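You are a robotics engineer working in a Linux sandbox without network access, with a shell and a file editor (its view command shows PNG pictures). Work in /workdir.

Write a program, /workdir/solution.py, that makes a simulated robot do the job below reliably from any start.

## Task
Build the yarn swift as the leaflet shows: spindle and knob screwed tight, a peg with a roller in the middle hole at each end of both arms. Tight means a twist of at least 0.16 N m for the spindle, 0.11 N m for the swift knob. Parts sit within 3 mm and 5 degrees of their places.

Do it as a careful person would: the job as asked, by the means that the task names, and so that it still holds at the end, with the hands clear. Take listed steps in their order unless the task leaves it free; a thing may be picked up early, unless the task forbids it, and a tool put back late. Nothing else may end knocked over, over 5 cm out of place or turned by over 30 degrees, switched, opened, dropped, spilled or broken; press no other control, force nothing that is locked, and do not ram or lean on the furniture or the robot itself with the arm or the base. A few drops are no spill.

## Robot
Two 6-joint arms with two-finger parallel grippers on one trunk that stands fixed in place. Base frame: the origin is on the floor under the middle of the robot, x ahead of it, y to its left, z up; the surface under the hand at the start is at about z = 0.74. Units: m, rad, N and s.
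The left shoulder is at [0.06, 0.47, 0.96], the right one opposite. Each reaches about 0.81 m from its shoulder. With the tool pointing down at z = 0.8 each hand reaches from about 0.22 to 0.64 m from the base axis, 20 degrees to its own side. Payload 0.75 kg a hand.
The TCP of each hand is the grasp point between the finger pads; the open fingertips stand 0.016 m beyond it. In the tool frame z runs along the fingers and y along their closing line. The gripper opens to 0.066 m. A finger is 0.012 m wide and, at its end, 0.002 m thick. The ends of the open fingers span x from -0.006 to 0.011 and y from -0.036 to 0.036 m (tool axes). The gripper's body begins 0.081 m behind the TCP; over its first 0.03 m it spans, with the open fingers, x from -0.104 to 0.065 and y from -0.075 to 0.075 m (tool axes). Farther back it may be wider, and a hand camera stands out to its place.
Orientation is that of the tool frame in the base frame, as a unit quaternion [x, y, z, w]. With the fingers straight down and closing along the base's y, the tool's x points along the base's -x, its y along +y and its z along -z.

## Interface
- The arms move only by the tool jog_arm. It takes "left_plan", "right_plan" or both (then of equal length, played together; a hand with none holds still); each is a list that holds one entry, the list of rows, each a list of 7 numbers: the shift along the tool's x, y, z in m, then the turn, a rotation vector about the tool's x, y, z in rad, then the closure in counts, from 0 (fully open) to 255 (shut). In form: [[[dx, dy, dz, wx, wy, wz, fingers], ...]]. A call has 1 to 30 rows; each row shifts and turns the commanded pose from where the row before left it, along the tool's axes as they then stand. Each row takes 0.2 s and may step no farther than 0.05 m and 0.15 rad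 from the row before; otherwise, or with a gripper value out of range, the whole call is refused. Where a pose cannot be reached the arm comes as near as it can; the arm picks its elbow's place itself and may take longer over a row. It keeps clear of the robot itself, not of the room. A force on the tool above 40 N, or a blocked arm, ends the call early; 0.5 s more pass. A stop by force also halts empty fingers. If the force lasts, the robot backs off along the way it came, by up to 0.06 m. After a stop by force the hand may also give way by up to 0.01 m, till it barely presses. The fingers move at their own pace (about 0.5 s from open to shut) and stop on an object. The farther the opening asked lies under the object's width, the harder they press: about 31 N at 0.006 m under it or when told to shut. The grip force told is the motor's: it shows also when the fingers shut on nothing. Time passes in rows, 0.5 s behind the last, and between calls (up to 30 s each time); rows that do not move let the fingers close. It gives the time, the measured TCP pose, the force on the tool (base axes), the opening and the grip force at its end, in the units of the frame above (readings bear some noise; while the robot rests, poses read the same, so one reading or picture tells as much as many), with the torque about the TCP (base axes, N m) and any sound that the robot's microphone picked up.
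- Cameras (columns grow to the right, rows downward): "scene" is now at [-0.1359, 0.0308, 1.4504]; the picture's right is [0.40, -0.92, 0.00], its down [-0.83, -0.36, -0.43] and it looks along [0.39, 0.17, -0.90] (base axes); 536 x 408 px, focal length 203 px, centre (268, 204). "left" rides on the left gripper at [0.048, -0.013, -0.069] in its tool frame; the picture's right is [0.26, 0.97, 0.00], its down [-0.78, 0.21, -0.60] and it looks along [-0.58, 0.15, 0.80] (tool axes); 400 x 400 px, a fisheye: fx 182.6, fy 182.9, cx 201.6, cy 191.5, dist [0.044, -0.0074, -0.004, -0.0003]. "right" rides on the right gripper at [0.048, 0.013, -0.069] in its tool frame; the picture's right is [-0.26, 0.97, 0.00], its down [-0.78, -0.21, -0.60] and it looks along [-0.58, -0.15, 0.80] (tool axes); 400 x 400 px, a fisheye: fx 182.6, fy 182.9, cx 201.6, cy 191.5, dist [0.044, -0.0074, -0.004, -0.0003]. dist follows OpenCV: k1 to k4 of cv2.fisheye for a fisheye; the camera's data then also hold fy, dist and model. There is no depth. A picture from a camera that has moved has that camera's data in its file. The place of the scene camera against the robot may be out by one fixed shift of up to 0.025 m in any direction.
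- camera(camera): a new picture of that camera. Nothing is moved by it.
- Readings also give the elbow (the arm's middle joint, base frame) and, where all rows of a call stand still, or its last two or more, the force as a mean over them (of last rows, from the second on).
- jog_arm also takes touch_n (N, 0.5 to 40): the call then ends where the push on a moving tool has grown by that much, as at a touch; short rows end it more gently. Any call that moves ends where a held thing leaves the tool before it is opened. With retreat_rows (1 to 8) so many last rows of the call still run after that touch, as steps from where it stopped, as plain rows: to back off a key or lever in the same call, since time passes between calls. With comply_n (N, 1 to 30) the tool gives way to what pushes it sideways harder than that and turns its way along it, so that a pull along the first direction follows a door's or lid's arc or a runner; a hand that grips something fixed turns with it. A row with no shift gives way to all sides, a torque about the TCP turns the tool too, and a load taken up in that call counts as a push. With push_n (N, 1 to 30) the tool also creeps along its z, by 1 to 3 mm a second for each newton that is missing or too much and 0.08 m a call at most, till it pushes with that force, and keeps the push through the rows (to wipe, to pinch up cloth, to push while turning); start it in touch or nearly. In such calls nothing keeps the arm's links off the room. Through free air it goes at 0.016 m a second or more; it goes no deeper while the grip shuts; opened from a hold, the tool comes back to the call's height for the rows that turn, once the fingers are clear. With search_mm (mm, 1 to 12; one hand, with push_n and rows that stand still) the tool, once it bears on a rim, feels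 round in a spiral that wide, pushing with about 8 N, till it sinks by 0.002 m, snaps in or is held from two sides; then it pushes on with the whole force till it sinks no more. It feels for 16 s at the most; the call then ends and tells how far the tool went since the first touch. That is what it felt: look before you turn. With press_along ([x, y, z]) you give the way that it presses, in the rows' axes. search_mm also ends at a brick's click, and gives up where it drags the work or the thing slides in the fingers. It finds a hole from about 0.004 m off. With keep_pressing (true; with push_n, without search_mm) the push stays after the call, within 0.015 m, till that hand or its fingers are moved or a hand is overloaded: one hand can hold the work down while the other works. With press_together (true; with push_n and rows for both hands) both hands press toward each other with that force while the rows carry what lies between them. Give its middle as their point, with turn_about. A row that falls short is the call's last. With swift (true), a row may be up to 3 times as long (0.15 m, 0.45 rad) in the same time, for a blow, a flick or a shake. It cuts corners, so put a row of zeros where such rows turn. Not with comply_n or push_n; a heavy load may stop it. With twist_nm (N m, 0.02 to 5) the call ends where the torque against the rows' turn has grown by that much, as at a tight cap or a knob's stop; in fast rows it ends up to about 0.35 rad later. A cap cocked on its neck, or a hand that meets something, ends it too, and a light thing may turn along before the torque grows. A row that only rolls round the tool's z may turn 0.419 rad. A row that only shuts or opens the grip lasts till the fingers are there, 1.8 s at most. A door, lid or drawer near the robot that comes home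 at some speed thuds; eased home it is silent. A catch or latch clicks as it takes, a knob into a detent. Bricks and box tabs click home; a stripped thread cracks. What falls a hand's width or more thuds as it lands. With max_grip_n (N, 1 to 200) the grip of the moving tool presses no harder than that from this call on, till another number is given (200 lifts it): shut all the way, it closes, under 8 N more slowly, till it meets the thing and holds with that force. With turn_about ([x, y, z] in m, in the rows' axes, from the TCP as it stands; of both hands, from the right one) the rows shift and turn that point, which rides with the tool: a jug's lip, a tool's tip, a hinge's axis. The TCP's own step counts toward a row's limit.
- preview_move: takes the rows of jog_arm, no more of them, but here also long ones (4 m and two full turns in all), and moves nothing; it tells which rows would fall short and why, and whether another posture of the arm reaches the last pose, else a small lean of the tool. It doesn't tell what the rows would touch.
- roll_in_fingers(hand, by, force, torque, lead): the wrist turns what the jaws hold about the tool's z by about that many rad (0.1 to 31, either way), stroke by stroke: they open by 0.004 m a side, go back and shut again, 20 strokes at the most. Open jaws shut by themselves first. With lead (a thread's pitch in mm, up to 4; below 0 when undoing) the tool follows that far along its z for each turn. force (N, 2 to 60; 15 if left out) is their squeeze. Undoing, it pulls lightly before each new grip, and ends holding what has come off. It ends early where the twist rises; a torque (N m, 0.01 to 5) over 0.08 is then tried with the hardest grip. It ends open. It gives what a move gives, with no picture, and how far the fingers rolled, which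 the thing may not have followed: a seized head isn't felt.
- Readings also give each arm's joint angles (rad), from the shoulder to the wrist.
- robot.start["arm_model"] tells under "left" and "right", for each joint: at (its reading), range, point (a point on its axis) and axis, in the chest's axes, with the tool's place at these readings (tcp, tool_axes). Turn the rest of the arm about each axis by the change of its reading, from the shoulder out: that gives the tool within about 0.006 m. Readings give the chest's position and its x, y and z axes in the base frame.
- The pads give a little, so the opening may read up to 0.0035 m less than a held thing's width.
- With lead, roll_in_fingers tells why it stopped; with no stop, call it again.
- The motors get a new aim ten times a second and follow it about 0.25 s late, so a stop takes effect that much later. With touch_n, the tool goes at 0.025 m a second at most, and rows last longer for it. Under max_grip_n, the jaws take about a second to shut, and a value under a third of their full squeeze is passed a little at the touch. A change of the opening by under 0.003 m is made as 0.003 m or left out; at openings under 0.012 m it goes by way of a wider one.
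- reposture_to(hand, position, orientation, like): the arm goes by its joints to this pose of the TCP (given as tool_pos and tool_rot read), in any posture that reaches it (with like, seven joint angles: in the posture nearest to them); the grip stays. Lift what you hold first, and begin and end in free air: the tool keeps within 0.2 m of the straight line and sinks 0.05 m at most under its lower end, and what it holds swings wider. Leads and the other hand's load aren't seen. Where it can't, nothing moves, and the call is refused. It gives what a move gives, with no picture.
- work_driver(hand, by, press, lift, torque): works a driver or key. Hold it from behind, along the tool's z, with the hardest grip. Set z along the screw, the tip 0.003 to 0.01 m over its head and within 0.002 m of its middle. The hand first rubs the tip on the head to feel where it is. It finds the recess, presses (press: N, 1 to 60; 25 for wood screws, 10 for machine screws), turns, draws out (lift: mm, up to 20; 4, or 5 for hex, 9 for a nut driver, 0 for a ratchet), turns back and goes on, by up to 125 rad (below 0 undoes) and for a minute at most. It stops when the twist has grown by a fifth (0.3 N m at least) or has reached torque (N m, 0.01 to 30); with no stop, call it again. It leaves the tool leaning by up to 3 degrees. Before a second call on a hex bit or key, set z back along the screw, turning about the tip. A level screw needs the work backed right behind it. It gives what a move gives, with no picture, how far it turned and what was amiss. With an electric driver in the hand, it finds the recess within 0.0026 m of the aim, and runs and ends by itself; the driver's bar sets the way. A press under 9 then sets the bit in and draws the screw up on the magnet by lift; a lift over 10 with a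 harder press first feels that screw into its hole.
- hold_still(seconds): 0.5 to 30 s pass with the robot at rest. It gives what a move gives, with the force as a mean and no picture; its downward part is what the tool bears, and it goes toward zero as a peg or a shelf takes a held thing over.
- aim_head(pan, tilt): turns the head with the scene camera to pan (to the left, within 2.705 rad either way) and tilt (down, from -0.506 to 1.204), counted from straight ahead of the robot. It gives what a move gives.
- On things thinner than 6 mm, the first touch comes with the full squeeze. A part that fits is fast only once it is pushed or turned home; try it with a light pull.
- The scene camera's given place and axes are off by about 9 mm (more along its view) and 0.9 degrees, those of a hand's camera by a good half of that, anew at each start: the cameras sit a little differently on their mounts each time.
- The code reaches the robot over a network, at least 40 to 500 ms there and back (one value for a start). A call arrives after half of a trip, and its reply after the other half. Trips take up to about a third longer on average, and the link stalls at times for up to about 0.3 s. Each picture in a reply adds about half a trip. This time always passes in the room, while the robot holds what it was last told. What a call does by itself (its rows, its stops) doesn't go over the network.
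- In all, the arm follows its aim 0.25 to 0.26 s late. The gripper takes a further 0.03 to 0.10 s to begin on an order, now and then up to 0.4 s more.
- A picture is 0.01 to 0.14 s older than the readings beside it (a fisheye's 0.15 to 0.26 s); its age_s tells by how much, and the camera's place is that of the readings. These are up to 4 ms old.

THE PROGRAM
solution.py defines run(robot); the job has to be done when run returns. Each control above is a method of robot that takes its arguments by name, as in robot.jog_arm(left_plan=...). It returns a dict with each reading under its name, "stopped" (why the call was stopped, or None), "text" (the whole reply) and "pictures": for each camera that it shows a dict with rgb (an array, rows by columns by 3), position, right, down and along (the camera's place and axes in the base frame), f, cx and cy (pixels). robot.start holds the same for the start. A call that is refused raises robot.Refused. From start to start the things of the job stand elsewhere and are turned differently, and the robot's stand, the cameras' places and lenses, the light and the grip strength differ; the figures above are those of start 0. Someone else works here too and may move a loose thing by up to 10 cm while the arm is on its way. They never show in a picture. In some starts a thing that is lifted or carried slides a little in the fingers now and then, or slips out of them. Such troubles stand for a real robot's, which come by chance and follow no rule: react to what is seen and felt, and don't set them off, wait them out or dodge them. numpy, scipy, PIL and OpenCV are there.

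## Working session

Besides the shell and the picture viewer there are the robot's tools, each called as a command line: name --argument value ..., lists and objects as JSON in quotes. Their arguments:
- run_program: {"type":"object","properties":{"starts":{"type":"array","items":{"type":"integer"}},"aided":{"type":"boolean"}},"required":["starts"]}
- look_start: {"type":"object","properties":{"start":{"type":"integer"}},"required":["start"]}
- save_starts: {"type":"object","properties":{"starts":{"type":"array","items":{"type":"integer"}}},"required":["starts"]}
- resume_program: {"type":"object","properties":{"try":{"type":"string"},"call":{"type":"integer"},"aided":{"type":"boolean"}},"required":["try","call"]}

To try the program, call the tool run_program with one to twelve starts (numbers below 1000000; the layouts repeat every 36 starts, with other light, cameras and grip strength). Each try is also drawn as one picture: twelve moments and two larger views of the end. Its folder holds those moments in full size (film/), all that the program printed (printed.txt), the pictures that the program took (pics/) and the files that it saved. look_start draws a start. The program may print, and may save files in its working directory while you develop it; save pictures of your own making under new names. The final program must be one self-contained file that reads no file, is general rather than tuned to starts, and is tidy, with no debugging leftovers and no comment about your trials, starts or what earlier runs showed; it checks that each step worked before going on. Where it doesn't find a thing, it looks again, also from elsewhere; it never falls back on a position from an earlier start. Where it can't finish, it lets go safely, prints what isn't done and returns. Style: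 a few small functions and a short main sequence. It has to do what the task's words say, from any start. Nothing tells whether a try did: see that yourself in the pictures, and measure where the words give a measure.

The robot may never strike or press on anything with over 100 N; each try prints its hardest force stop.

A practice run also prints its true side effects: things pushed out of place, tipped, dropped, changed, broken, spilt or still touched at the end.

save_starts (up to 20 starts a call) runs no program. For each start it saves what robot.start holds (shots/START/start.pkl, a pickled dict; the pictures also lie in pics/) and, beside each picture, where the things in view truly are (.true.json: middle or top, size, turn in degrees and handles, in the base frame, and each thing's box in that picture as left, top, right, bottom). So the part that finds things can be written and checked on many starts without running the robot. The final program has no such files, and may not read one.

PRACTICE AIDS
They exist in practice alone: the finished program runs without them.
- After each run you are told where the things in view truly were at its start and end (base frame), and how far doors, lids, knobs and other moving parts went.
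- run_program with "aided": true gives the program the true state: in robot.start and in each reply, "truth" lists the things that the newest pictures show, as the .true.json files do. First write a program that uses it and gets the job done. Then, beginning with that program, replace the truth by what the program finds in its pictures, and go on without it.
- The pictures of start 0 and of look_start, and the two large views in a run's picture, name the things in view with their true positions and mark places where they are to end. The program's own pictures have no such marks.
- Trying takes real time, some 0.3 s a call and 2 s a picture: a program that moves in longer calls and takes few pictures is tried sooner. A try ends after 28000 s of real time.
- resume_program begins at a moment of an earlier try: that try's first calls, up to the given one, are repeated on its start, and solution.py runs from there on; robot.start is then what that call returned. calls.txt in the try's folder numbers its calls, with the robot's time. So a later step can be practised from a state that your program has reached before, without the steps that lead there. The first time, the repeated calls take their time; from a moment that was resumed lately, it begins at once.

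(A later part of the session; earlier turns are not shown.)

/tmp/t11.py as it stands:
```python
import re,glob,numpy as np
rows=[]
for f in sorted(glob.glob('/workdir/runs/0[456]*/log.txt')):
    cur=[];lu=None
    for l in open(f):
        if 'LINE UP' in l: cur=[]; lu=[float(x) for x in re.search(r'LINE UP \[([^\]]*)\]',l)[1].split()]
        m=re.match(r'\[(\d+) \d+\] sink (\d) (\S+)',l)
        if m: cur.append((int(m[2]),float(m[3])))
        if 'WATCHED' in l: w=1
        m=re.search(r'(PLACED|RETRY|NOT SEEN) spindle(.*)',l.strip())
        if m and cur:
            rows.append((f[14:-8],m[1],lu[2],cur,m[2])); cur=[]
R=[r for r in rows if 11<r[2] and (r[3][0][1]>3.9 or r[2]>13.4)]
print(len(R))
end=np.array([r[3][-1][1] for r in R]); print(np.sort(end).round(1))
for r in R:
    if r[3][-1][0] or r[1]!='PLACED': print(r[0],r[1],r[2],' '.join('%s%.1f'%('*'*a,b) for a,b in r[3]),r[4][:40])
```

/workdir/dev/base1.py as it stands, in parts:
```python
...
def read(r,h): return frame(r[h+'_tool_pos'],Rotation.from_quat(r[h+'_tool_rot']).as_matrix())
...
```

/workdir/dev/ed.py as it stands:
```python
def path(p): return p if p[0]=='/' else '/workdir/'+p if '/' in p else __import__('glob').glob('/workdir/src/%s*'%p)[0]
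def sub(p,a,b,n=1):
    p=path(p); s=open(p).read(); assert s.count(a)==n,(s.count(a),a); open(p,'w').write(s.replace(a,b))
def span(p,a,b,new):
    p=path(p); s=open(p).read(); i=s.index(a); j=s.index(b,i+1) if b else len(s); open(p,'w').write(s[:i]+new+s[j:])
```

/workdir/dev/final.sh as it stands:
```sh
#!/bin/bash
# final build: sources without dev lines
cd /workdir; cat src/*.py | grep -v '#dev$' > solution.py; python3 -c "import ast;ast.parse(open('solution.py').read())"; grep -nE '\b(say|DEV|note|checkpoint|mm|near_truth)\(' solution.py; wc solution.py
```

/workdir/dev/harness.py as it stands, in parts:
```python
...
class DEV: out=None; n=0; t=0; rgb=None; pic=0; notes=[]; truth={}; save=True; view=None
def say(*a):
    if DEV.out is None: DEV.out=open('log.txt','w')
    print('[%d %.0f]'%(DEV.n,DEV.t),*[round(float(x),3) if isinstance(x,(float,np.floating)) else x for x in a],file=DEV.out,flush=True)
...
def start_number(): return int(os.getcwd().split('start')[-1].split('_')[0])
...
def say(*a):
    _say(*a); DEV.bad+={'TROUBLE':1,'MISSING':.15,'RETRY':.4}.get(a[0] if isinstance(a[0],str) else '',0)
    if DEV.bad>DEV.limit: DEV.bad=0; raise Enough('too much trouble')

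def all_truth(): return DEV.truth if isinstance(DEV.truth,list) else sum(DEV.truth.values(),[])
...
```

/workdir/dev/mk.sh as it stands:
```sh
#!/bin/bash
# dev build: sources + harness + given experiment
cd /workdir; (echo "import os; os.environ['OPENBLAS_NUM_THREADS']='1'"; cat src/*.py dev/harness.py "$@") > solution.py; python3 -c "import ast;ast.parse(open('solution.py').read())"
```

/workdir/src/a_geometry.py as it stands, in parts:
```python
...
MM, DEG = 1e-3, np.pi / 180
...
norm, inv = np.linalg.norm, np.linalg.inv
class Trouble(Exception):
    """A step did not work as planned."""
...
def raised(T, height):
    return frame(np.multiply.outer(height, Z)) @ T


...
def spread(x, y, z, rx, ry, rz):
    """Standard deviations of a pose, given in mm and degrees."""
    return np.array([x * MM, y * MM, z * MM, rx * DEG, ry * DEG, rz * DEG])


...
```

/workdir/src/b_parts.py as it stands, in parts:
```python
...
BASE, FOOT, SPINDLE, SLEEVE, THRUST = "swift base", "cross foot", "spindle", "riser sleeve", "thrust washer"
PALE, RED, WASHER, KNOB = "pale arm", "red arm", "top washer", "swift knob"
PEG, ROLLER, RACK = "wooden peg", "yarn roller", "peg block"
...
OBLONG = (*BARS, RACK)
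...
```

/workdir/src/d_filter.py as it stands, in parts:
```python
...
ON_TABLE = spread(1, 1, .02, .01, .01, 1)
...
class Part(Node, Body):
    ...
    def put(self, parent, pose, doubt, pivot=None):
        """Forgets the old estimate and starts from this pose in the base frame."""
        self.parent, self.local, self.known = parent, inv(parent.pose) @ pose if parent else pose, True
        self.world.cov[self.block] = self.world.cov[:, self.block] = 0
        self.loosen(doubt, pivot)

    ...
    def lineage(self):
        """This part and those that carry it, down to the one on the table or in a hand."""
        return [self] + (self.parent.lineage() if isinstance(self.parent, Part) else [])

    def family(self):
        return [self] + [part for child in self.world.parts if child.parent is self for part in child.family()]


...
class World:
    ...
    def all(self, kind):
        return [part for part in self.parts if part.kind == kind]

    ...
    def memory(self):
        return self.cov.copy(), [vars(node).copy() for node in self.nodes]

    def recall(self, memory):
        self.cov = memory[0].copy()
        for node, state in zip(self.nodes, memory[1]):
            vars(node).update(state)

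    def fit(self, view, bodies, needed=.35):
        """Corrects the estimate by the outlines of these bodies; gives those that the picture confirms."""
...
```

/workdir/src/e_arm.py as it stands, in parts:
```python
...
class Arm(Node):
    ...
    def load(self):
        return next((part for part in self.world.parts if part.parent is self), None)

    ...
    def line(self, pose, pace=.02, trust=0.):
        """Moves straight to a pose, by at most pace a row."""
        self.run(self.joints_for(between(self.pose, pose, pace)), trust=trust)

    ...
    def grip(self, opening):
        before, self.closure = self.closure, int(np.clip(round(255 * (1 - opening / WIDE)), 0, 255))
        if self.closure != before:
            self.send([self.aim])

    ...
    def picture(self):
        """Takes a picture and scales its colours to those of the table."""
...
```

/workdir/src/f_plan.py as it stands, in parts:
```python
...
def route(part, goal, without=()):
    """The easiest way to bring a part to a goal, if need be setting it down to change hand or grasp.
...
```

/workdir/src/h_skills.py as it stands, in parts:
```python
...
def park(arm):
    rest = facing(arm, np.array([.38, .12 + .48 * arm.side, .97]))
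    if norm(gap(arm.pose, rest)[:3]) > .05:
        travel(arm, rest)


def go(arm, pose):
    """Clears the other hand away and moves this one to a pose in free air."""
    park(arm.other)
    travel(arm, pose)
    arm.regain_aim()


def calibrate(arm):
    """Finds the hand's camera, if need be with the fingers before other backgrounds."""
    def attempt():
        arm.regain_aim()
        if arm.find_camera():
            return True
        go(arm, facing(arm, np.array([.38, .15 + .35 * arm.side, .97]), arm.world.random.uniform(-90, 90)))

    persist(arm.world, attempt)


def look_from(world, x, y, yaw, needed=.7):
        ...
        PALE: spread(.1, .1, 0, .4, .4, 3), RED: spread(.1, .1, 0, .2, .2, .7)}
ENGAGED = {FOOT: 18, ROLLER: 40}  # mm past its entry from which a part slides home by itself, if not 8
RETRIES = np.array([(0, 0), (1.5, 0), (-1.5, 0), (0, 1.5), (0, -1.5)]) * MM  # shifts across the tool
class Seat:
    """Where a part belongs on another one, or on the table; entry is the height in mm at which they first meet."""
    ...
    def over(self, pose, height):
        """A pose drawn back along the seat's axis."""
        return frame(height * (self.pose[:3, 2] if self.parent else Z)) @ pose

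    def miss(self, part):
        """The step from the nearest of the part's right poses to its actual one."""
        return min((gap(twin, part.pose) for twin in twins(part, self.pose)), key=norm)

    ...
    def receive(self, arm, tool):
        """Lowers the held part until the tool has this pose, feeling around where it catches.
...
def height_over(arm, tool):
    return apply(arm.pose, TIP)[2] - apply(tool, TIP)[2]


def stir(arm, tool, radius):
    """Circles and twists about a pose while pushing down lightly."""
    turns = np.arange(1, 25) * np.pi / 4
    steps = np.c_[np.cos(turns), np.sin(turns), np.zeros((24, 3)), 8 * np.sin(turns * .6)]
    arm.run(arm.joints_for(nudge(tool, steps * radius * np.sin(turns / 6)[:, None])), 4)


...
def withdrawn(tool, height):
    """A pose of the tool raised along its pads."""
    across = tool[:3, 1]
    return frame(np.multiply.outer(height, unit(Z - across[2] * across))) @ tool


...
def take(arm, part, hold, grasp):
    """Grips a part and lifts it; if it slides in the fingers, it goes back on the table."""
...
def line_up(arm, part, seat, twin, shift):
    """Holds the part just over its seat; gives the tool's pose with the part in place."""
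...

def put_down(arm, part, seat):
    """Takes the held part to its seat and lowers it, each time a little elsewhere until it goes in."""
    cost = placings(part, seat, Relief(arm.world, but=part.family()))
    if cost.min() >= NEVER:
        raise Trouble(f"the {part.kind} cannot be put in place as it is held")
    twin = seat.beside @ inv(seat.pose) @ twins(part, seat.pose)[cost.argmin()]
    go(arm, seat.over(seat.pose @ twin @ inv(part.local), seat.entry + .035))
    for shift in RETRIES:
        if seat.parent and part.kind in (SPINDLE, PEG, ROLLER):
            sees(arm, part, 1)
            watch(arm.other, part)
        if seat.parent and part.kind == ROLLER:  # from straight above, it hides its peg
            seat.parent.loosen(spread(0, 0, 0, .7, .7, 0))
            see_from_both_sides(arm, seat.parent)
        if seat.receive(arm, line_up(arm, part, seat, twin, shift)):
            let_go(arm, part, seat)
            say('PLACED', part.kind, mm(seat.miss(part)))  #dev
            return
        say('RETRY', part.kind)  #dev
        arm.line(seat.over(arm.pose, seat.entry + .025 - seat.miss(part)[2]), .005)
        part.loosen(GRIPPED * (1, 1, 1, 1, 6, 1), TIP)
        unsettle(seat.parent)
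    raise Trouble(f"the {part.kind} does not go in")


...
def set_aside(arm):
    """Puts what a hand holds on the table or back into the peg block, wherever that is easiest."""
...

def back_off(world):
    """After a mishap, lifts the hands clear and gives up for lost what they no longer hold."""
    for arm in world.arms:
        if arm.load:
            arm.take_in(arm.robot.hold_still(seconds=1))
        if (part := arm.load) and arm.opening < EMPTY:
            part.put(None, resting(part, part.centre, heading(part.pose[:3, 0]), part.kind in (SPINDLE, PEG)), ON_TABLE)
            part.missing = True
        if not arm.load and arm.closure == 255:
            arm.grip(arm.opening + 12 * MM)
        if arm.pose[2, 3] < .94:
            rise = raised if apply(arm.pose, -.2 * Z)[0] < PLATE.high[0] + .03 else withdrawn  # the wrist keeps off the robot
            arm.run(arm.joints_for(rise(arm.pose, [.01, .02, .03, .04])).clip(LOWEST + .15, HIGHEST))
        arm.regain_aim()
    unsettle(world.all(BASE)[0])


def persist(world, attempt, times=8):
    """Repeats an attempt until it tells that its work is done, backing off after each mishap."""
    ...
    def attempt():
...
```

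```bash
cd /workdir && sed 's/ spindle(/ swift knob(/; s/^R=.*/R=[r for r in rows if 7<r[2]<11]/' /tmp/t11.py > /tmp/t12.py && python3 /tmp/t12.py | cut -c1-160 | head -14
python3 - <<'E'
exec(open('dev/ed.py').read())
sub('h_',"ENGAGED = {FOOT: 18, ROLLER: 40}","ENGAGED = {FOOT: 18, SPINDLE: 5, ROLLER: 40}")
sub('h_','''def put_down(arm, part, seat):''','''def pulls_off(arm, seat):
    """Draws the held part back from its seat; tells if it came off, and else lowers it with the stand that hangs on it."""
    world, stand, low = arm.world, seat.parent.lineage()[-1], arm.pose
    arm.line(seat.over(low, seat.entry + .025 - seat.miss(arm.load)[2]), .005)
    if arm.load.kind not in (SPINDLE, KNOB):
        return True
    view, before, fits = arm.picture(), world.memory(), []
    for pose in (stand.pose, arm.pose @ inv(low) @ stand.pose):
        stand.put(None, pose, spread(2, 2, 1.5, 1.5, 1.5, 2))
        world.fit(view, stand.family())
        fits.append(np.mean([member.found for member in stand.family() if member.kind in OBLONG]))
        world.recall(before)
    say('PULLS OFF', fits, height_over(arm, low) / MM, [t['centre'] for t in all_truth() if t['name'] == BASE])  #dev
    stuck = fits[1] > fits[0] + .1
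    if stuck:
        arm.line(low, .003)
    return not stuck


def put_down(arm, part, seat):''')
sub('h_','''        if seat.receive(arm, line_up(arm, part, seat, twin, shift)):''','''        if seat.receive(arm, line_up(arm, part, seat, twin, shift)) or not pulls_off(arm, seat):''')
sub('h_','''        arm.line(seat.over(arm.pose, seat.entry + .025 - seat.miss(part)[2]), .005)
''','')
sub('h_','''def back_off(world):''','''def unload(arm):
    """Lowers what a hand holds straight down until it bears on something, and lets go."""
    for _ in range(40):
        before = arm.pose
        arm.line(raised(before, -9 * MM), .003)
        if height_over(arm, before) > -4 * MM:
            break
    arm.line(arm.pose)
    arm.load.put(None, arm.load.pose, ON_TABLE)
    arm.grip(arm.opening + 14 * MM)
    arm.line(withdrawn(arm.pose, .055), .01)


def back_off(world):''')
sub('j_','''    def attempt():
        for arm in world.arms:
            if arm.load:
                set_aside(arm)
            park(arm)
        return True

    persist(world, attempt, 3)
''','''    for arm in sorted(world.arms, key=lambda arm: not arm.load):
        for release in (set_aside, unload):
            with contextlib.suppress(DeadEnd):
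                persist(world, lambda: not arm.load or release(arm), 3)
        persist(world, lambda: park(arm) or True, 3)
''')
E
head -22 src/a_geometry.py; grep -n "class Trouble\|class DeadEnd" -A2 src/*.py; grep -n "def travel" -B32 -A14 src/f_plan.py | grep -v '#dev$' | cut -c1-170
```

```text
44
[-0.6 -0.5 -0.4 -0.4 -0.2 -0.2 -0.2 -0.1 -0.1 -0.1 -0.1 -0.   0.   0.1
  0.1  0.2  0.2  0.2  0.2  0.3  0.3  0.3  0.3  0.4  0.4  0.4  0.4  0.4
  0.5  0.6  0.6  0.7  0.7  0.8  0.8  0.8  0.9  0.9  1.   1.1  1.1  1.2
  1.5  2.2]
"""Builds the yarn swift of the leaflet.

The hand cameras find the parts by colour and then follow them by their outlines.
One Kalman filter holds the places of all parts together with the errors of the
arms and of the camera mounts, so every move is aimed by what was last seen.
"""
import itertools
import re

import cv2
import numpy as np
from scipy.spatial import ConvexHull
from scipy.spatial.transform import Rotation

MM, DEG = 1e-3, np.pi / 180
TABLE = 0.74
X, Y, Z = np.eye(3)
norm, inv = np.linalg.norm, np.linalg.inv


class Trouble(Exception):
    """A step did not work as planned."""
src/a_geometry.py:21:class Trouble(Exception):
src/a_geometry.py-22-    """A step did not work as planned."""
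src/a_geometry.py-23-
--
src/a_geometry.py:25:class DeadEnd(Exception):
src/a_geometry.py-26-    """Trying again will not help."""
src/a_geometry.py-27-
50-    along, across = np.array([0, .06, .13, .2, .3, .42, .55, .7, .85, 1, 1.15]), np.linspace(0, 1, 5)
51-    return np.einsum("ai,bj,faybk->fyijk", [1 - along, along], [1 - across, across], ends).reshape(-1, 3)
52-
53-
54-# Points on the hand's rail, camera, bracket and wrist.
55-HOUSING = np.vstack([lattice((-38, -82, -110), (35, 82, -76), (19, 19, 40)), lattice((35, -32, -90), (68, 32, -66), (19, 19, 40)),
56-                     lattice((-112, -34, -132), (-38, 34, -92), (19, 19, 40)), lattice((-45, -45, -240), (45, 45, -150), 45)]) * MM
57-
58-
59-def way_to(arm, goal, obstacles=()):
60-    """Joint angles that take the hand up, over all that is in the way, and down to a pose; none if it is blocked."""
61-    load, start = arm.load, arm.pose
62-    relief = Relief(arm.world, load.family() if load else (), obstacles)
63-    points = np.vstack([HOUSING, finger_points(arm.opening)[::4]])
64-    if load:
65-        points = np.vstack([points, apply(load.local, lattice(load.low, load.high, .03))])
66-    elbow = np.clip(min(arm.joints[2], arm.joints_for(goal)[2]), LOWEST[2], .7)
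67-    unsure = any(part.missing for part in arm.world.parts)
68-    detours = [(.5, 0), *itertools.product((.5, .25, .75), (-.06, .06, -.12))]  # where along the way it bows, and how far
69-    for margin, level, (where, bow) in itertools.product((.02, .004), np.arange(.9 if unsure else .78, 1.1, .02), detours):
70-        tops = [raised(pose, max(0, level - pose[2, 3])) for pose in (start, goal)]
71-        first, last = arm.joints_for(np.array(tops), elbow).clip(LOWEST, HIGHEST)
72-        middle = backward(arm.side, frame(bow * X) @ forward(arm.side, first + where * (last - first))[0], elbow)
73-        steps = max(abs(last - first).max() / .12, norm(gap(*tops)[:3]) / .03) * (1 + 4 * abs(where - .5))
74-        share = np.linspace(0, 1, int(steps) + 2)[:, None]
75-        across = (first + share * (last - first) + share * (1 - share) * (4 * middle - 2 * (first + last))).clip(LOWEST, HIGHEST)
76-        if relief.room(apply(arm.pose_at(across), points), margin).min() > .018:
77-            up, down = (arm.joints_for(between(*ends, .025), elbow) for ends in ((start, tops[0]), (tops[1], goal)))
78-            return np.vstack([up, across[1:], down]).clip(LOWEST, HIGHEST)
79-    return []
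80-
81-
82:def travel(arm, goal):
83-    if not len(way := way_to(arm, goal)):
84-        raise Trouble("no free way for the hand")
85-    arm.run(way)
86-
87-
88-# ---------------------------------------------------------------- choosing grasps
89-
90-TIP = np.array([3.5, 0, 16.9]) * MM
91-PITCHES = np.array([0, *[sign * angle for angle in (10, 20, 28, 35, 45, 55, 65, 78, 90, 102, 115, 125, 135, 150, 165)
92-                         for sign in (1, -1)], 180]) * DEG
93-NEVER = 1e3
94-
95-
96-class Hold:
```

```bash
cd /workdir && python3 - <<'E'
exec(open('dev/ed.py').read())
sub('j_','''    for arm in sorted(world.arms, key=lambda arm: not arm.load):
        for release in (set_aside, unload):
            with contextlib.suppress(DeadEnd):
                persist(world, lambda: not arm.load or release(arm), 3)
        persist(world, lambda: park(arm) or True, 3)
''','''    def attempt(release):
        back_off(world)
        for arm in world.arms:
            if arm.load:
                release(arm)
            park(arm)
        return True

    try:
        persist(world, lambda: attempt(set_aside), 3)
    except DeadEnd:
        persist(world, lambda: attempt(unload), 3)
''')
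E
cat > dev/xstuck.py <<'E'

_receive=Seat.receive; DEV.tries={}
def receive(self,arm,tool):
    k=arm.load.kind
    if k in (SPINDLE,KNOB) and self.parent and self.parent.kind==BASE:
        n=DEV.tries[k]=DEV.tries.get(k,0)+1
        if n==1 and start_number()!=6042: say('FAKE MISS'); arm.line(self.over(tool,self.entry),.003); return False
        r=_receive(self,arm,tool); say('REALLY',r,[(t['name'],t['centre'],t['tilt']) for t in all_truth() if t['name'] in (k,BASE)])
        if n<=2:
            for s in (1,2,3): stir(arm,self.over(tool,height_over(arm,tool)+MM),(1.5+s)*MM)
            say('FAKE STUCK'); return False
        return r
    return _receive(self,arm,tool)
Seat.receive=receive
def give_up(world):
    global set_aside
    part=world.all(ROLLER)[0]; part.seat=Seat(None,part.pose)
    cost,arm,hold,grasp,stop=route(part,part.pose); take(arm,part,hold,grasp)
    def set_aside(arm): raise Trouble('fake')
    DEV.limit=30
STEPS=STEPS[:5]+[give_up]
E
bash dev/mk.sh dev/xstuck.py
```

```text
(no output)
```

run_program --starts '[6042,6013]' --aided true

```text
start 6042: the program ran to its end; ended at 1410 s after 933 calls; force stops 0; side effects: none; picture: runs/066_start6042/film.png
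truly, at the start (base frame, m): swift base middle [0.455, 0.369, 0.75], turned -145.0 degrees; cross foot middle [0.408, 0.51, 0.75], turned 2.0 degrees; riser sleeve middle [0.271, -0.136, 0.75], turned -62.0 degrees; thrust washer middle [0.428, 0.218, 0.744], turned -23.0 degrees; pale arm middle [0.451, 0.605, 0.75], turned 0.0 degrees; red arm middle [0.449, 0.719, 0.75], turned 161.0 degrees; top washer middle [0.452, -0.225, 0.744], turned 36.0 degrees; wooden peg middle [0.461, 0.07, 0.786], turned -93.0 degrees; yarn roller middle [0.221, 0.071, 0.765], turned -123.0 degrees; wooden peg middle [0.459, 0.025, 0.786], turned -93.0 degrees; yarn roller middle [0.325, 0.079, 0.765], turned -124.0 degrees; wooden peg middle [0.457, -0.02, 0.786], turned -93.0 degrees; yarn roller middle [0.384, 0.014, 0.765], turned -80.0 degrees; wooden peg middle [0.455, -0.065, 0.786], turned -93.0 degrees; yarn roller middle [0.314, -0.053, 0.765], turned -179.0 degrees; spindle middle [0.514, 0.038, 0.751], turned -169.0 degrees
truly, at the end (base frame, m): swift base middle [0.408, 0.317, 0.75], turned -142.0 degrees; cross foot middle [0.408, 0.317, 0.75], turned -51.0 degrees; pale arm middle [0.408, 0.317, 0.814], turned 39.0 degrees; red arm middle [0.408, 0.317, 0.814], turned 129.0 degrees; wooden peg middle [0.461, 0.07, 0.786], turned -93.0 degrees; yarn roller middle [0.221, 0.071, 0.765], turned -123.0 degrees; wooden peg middle [0.459, 0.025, 0.786], turned -93.0 degrees; yarn roller middle [0.325, 0.079, 0.765], turned -124.0 degrees; wooden peg middle [0.457, -0.02, 0.786], turned -93.0 degrees; yarn roller middle [0.41, -0.012, 0.765], turned 24.0 degrees; wooden peg middle [0.455, -0.065, 0.786], turned -93.0 degrees; yarn roller middle [0.314, -0.053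, 0.765], turned -179.0 degrees; swift knob middle [0.408, 0.317, 0.844], turned 29.0 degrees

start 6013: the program ran to its end; ended at 1524 s after 948 calls; force stops 0; side effects: none; picture: runs/066_start6013/film.png
truly, at the start (base frame, m): swift base middle [0.378, 0.127, 0.75], turned -2.0 degrees; cross foot middle [0.529, 0.287, 0.75], turned 62.0 degrees; riser sleeve middle [0.421, -0.24, 0.75], turned -114.0 degrees; thrust washer middle [0.545, 0.031, 0.744], turned -179.0 degrees; pale arm middle [0.518, 0.518, 0.75], turned 2.0 degrees; red arm middle [0.455, 0.593, 0.75], turned -3.0 degrees; top washer middle [0.323, -0.176, 0.744], turned 158.0 degrees; wooden peg middle [0.565, -0.145, 0.786], turned -85.0 degrees; yarn roller middle [0.401, 0.004, 0.765], turned -3.0 degrees; wooden peg middle [0.569, -0.19, 0.786], turned -85.0 degrees; yarn roller middle [0.474, -0.016, 0.765], turned 18.0 degrees; wooden peg middle [0.573, -0.235, 0.786], turned -85.0 degrees; yarn roller middle [0.281, -0.121, 0.765], turned -85.0 degrees; wooden peg middle [0.577, -0.28, 0.786], turned -85.0 degrees; yarn roller middle [0.492, -0.111, 0.765], turned -73.0 degrees; spindle middle [0.556, 0.039, 0.753], turned 168.0 degrees
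truly, at the end (base frame, m): swift base middle [0.38, 0.187, 0.75], turned 53.0 degrees; cross foot middle [0.38, 0.187, 0.75], turned -36.0 degrees; pale arm middle [0.38, 0.187, 0.814], turned -127.0 degrees; red arm middle [0.38, 0.187, 0.814], turned -37.0 degrees; wooden peg middle [0.565, -0.145, 0.786], turned -85.0 degrees; yarn roller middle [0.398, 0.002, 0.765], turned -3.0 degrees; wooden peg middle [0.569, -0.19, 0.786], turned -85.0 degrees; yarn roller middle [0.474, -0.016, 0.765], turned 18.0 degrees; wooden peg middle [0.573, -0.235, 0.786], turned -85.0 degrees; yarn roller middle [0.281, -0.121, 0.765], turned -85.0 degrees; wooden peg middle [0.577, -0.28, 0.786], turned -85.0 degrees; yarn roller middle [0.492, -0.111, 0.765], turned -73.0 degrees; swift knob middle [0.38, 0.187, 0.844], turned -71.0 degrees; peg block middle [0.569, -0.19, 0.751], turned -85.0 degrees
```

```bash
cd /workdir && for s in 6042 6013; do echo == $s; grep -E "FAKE|REALLY|PULLS|RETRY|TROUBLE|FINISHED|FAILED|PLACED (spindle|swift knob)|WATCHED" runs/066_start$s/log.txt | cut -c1-210; done; grep -B8 -m1 REALLY runs/066_start6042/log.txt | grep -v "SEEN\|wobble" | cut -c1-160
```

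```text
== 6042
[114 199] RETRY cross foot
[121 208] RETRY cross foot
[163 268] PLACED spindle [-3.7  1.2 -0.2 -0.2 -0.   0.1]
[180 301] WATCHED 1.296 [2, 1, 1] 9.285 0.551 [ 0.7 -0.  -0.3 -0.  -0.2 -0. ]
[191 318] REALLY True [('swift base', [0.424, 0.31, 0.75], 0), ('spindle', [0.424, 0.31, 0.799], 0)]
[194 334] FAKE STUCK
[196 336] PULLS OFF [np.float64(0.05829763841961927), np.float64(0.8073055381478216)] 30.371 [[0.421, 0.311, 0.78]]
[201 343] PLACED spindle [ 0.1  0.1  0.2 -0.8 -0.2 -0. ]
[454 701] TROUBLE the riser sleeve is not where it was thought to be
[576 869] PLACED swift knob [ 0.1 -0.3 -0.  -0.   0.   0.3]
[685 1019] REALLY True [('swift base', [0.417, 0.312, 0.75], 0)]
[688 1035] FAKE STUCK
[690 1037] PULLS OFF [np.float64(0.9409344675432497), np.float64(0.6068483469613459)] 26.67 [[0.413, 0.315, 0.75]]
[690 1037] RETRY swift knob
[699 1048] REALLY True [('swift base', [0.412, 0.315, 0.75], 0)]
[702 1064] FAKE STUCK
[704 1066] PULLS OFF [np.float64(0.948324700662144), np.float64(0.35101594912390494)] 26.554 [[0.407, 0.318, 0.75]]
[704 1066] RETRY swift knob
[712 1081] REALLY True [('swift base', [0.408, 0.317, 0.75], 1)]
[716 1084] PLACED swift knob [ 0.4  0.1  0.6 -0.2  0.5 -0.2]
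[920 1389] TROUBLE fake
[924 1395] TROUBLE fake
[926 1398] TROUBLE fake
[933 1410] FINISHED real 1690
== 6013
[49 126] TROUBLE the swift base is not where it was thought to be
[100 215] RETRY cross foot
[107 225] RETRY cross foot
[116 238] RETRY cross foot
[153 294] PLACED spindle [-3.7 -8.5 -0.3  0.  -0.2  3.5]
[169 324] WATCHED -0.661 [0, 2, 0] 94.45 0.973 [0. 0. 0. 0. 0. 0.]
[177 337] FAKE MISS
[180 340] PULLS OFF [np.float64(0.8633230878920604), np.float64(0.028777483413380503)] 23.47 [[0.401, 0.175, 0.75]]
[180 340] RETRY spindle
[183 345] WATCHED -0.652 [0, 2, 0] 94.939 1.072 [0. 0. 0. 0. 0. 0.]
[192 358] REALLY True [('swift base', [0.401, 0.175, 0.75], 0), ('spindle', [0.4, 0.175, 0.799], 0)]
[195 375] FAKE STUCK
[197 377] PULLS OFF [np.float64(0.026870893354958746), np.float64(0.852543697638416)] 31.019 [[0.396, 0.177, 0.781]]
[202 384] PLACED spindle [ 0.  -0.1 -0.1  0.5 -0.5  0.3]
[549 898] PLACED swift knob [-0.2 -0.2 -0.  -0.   0.   0. ]
[660 1072] FAKE MISS
[663 1075] PULLS OFF [np.float64(0.6900239567801932), np.float64(0.17025643782042793)] 23.646 [[0.388, 0.18, 0.75]]
[663 1075] RETRY swift knob
[671 1086] REALLY True [('swift base', [0.386, 0.181, 0.75], 0)]
[674 1102] FAKE STUCK
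[676 1104] PULLS OFF [np.float64(0.2332813463795762), np.float64(0.6857890797221133)] 18.695 [[0.379, 0.187, 0.769]]
[681 1111] PLACED swift knob [ 0.5 -0.2  0.7  0.2  0.5  0.8]
[935 1504] TROUBLE fake
[939 1510] TROUBLE fake
[941 1513] TROUBLE fake
[948 1524] FINISHED real 1937
[186 312] LINE UP [ 0.9 -1.8 14. ] [ 0.   0.3 -0.2]
[187 314] approach [-0.7  0.3  0.6  0.1 -0.2 -0. ]
[188 314] LINE UP [-0.1 -0.3 14.7] [ 0.1 -0.3 -0. ]
[189 316] sink 0 6.357 [-0.4  0.5 -0.  -0.  -0.3  0.2] [-2.9 -1.   0.7]
[190 317] sink 0 0.418 [-0.6  0.3 -0.  -0.1 -0.1  0.3] [-5.2  0.9  5.2]
[191 318] REALLY True [('swift base', [0.424, 0.31, 0.75], 0), ('spindle', [0.424, 0.31, 0.799], 0)]
```

```bash
cd /workdir && bash dev/final.sh && cp solution.py old/final_067.py && python3 -c "import solution" && grep -nE "DEV|truth|open\(|pickle" solution.py; diff old/final_065.py solution.py | grep -c '^[<>]'
```

```text
  2173  13398 105106 solution.py
46
```

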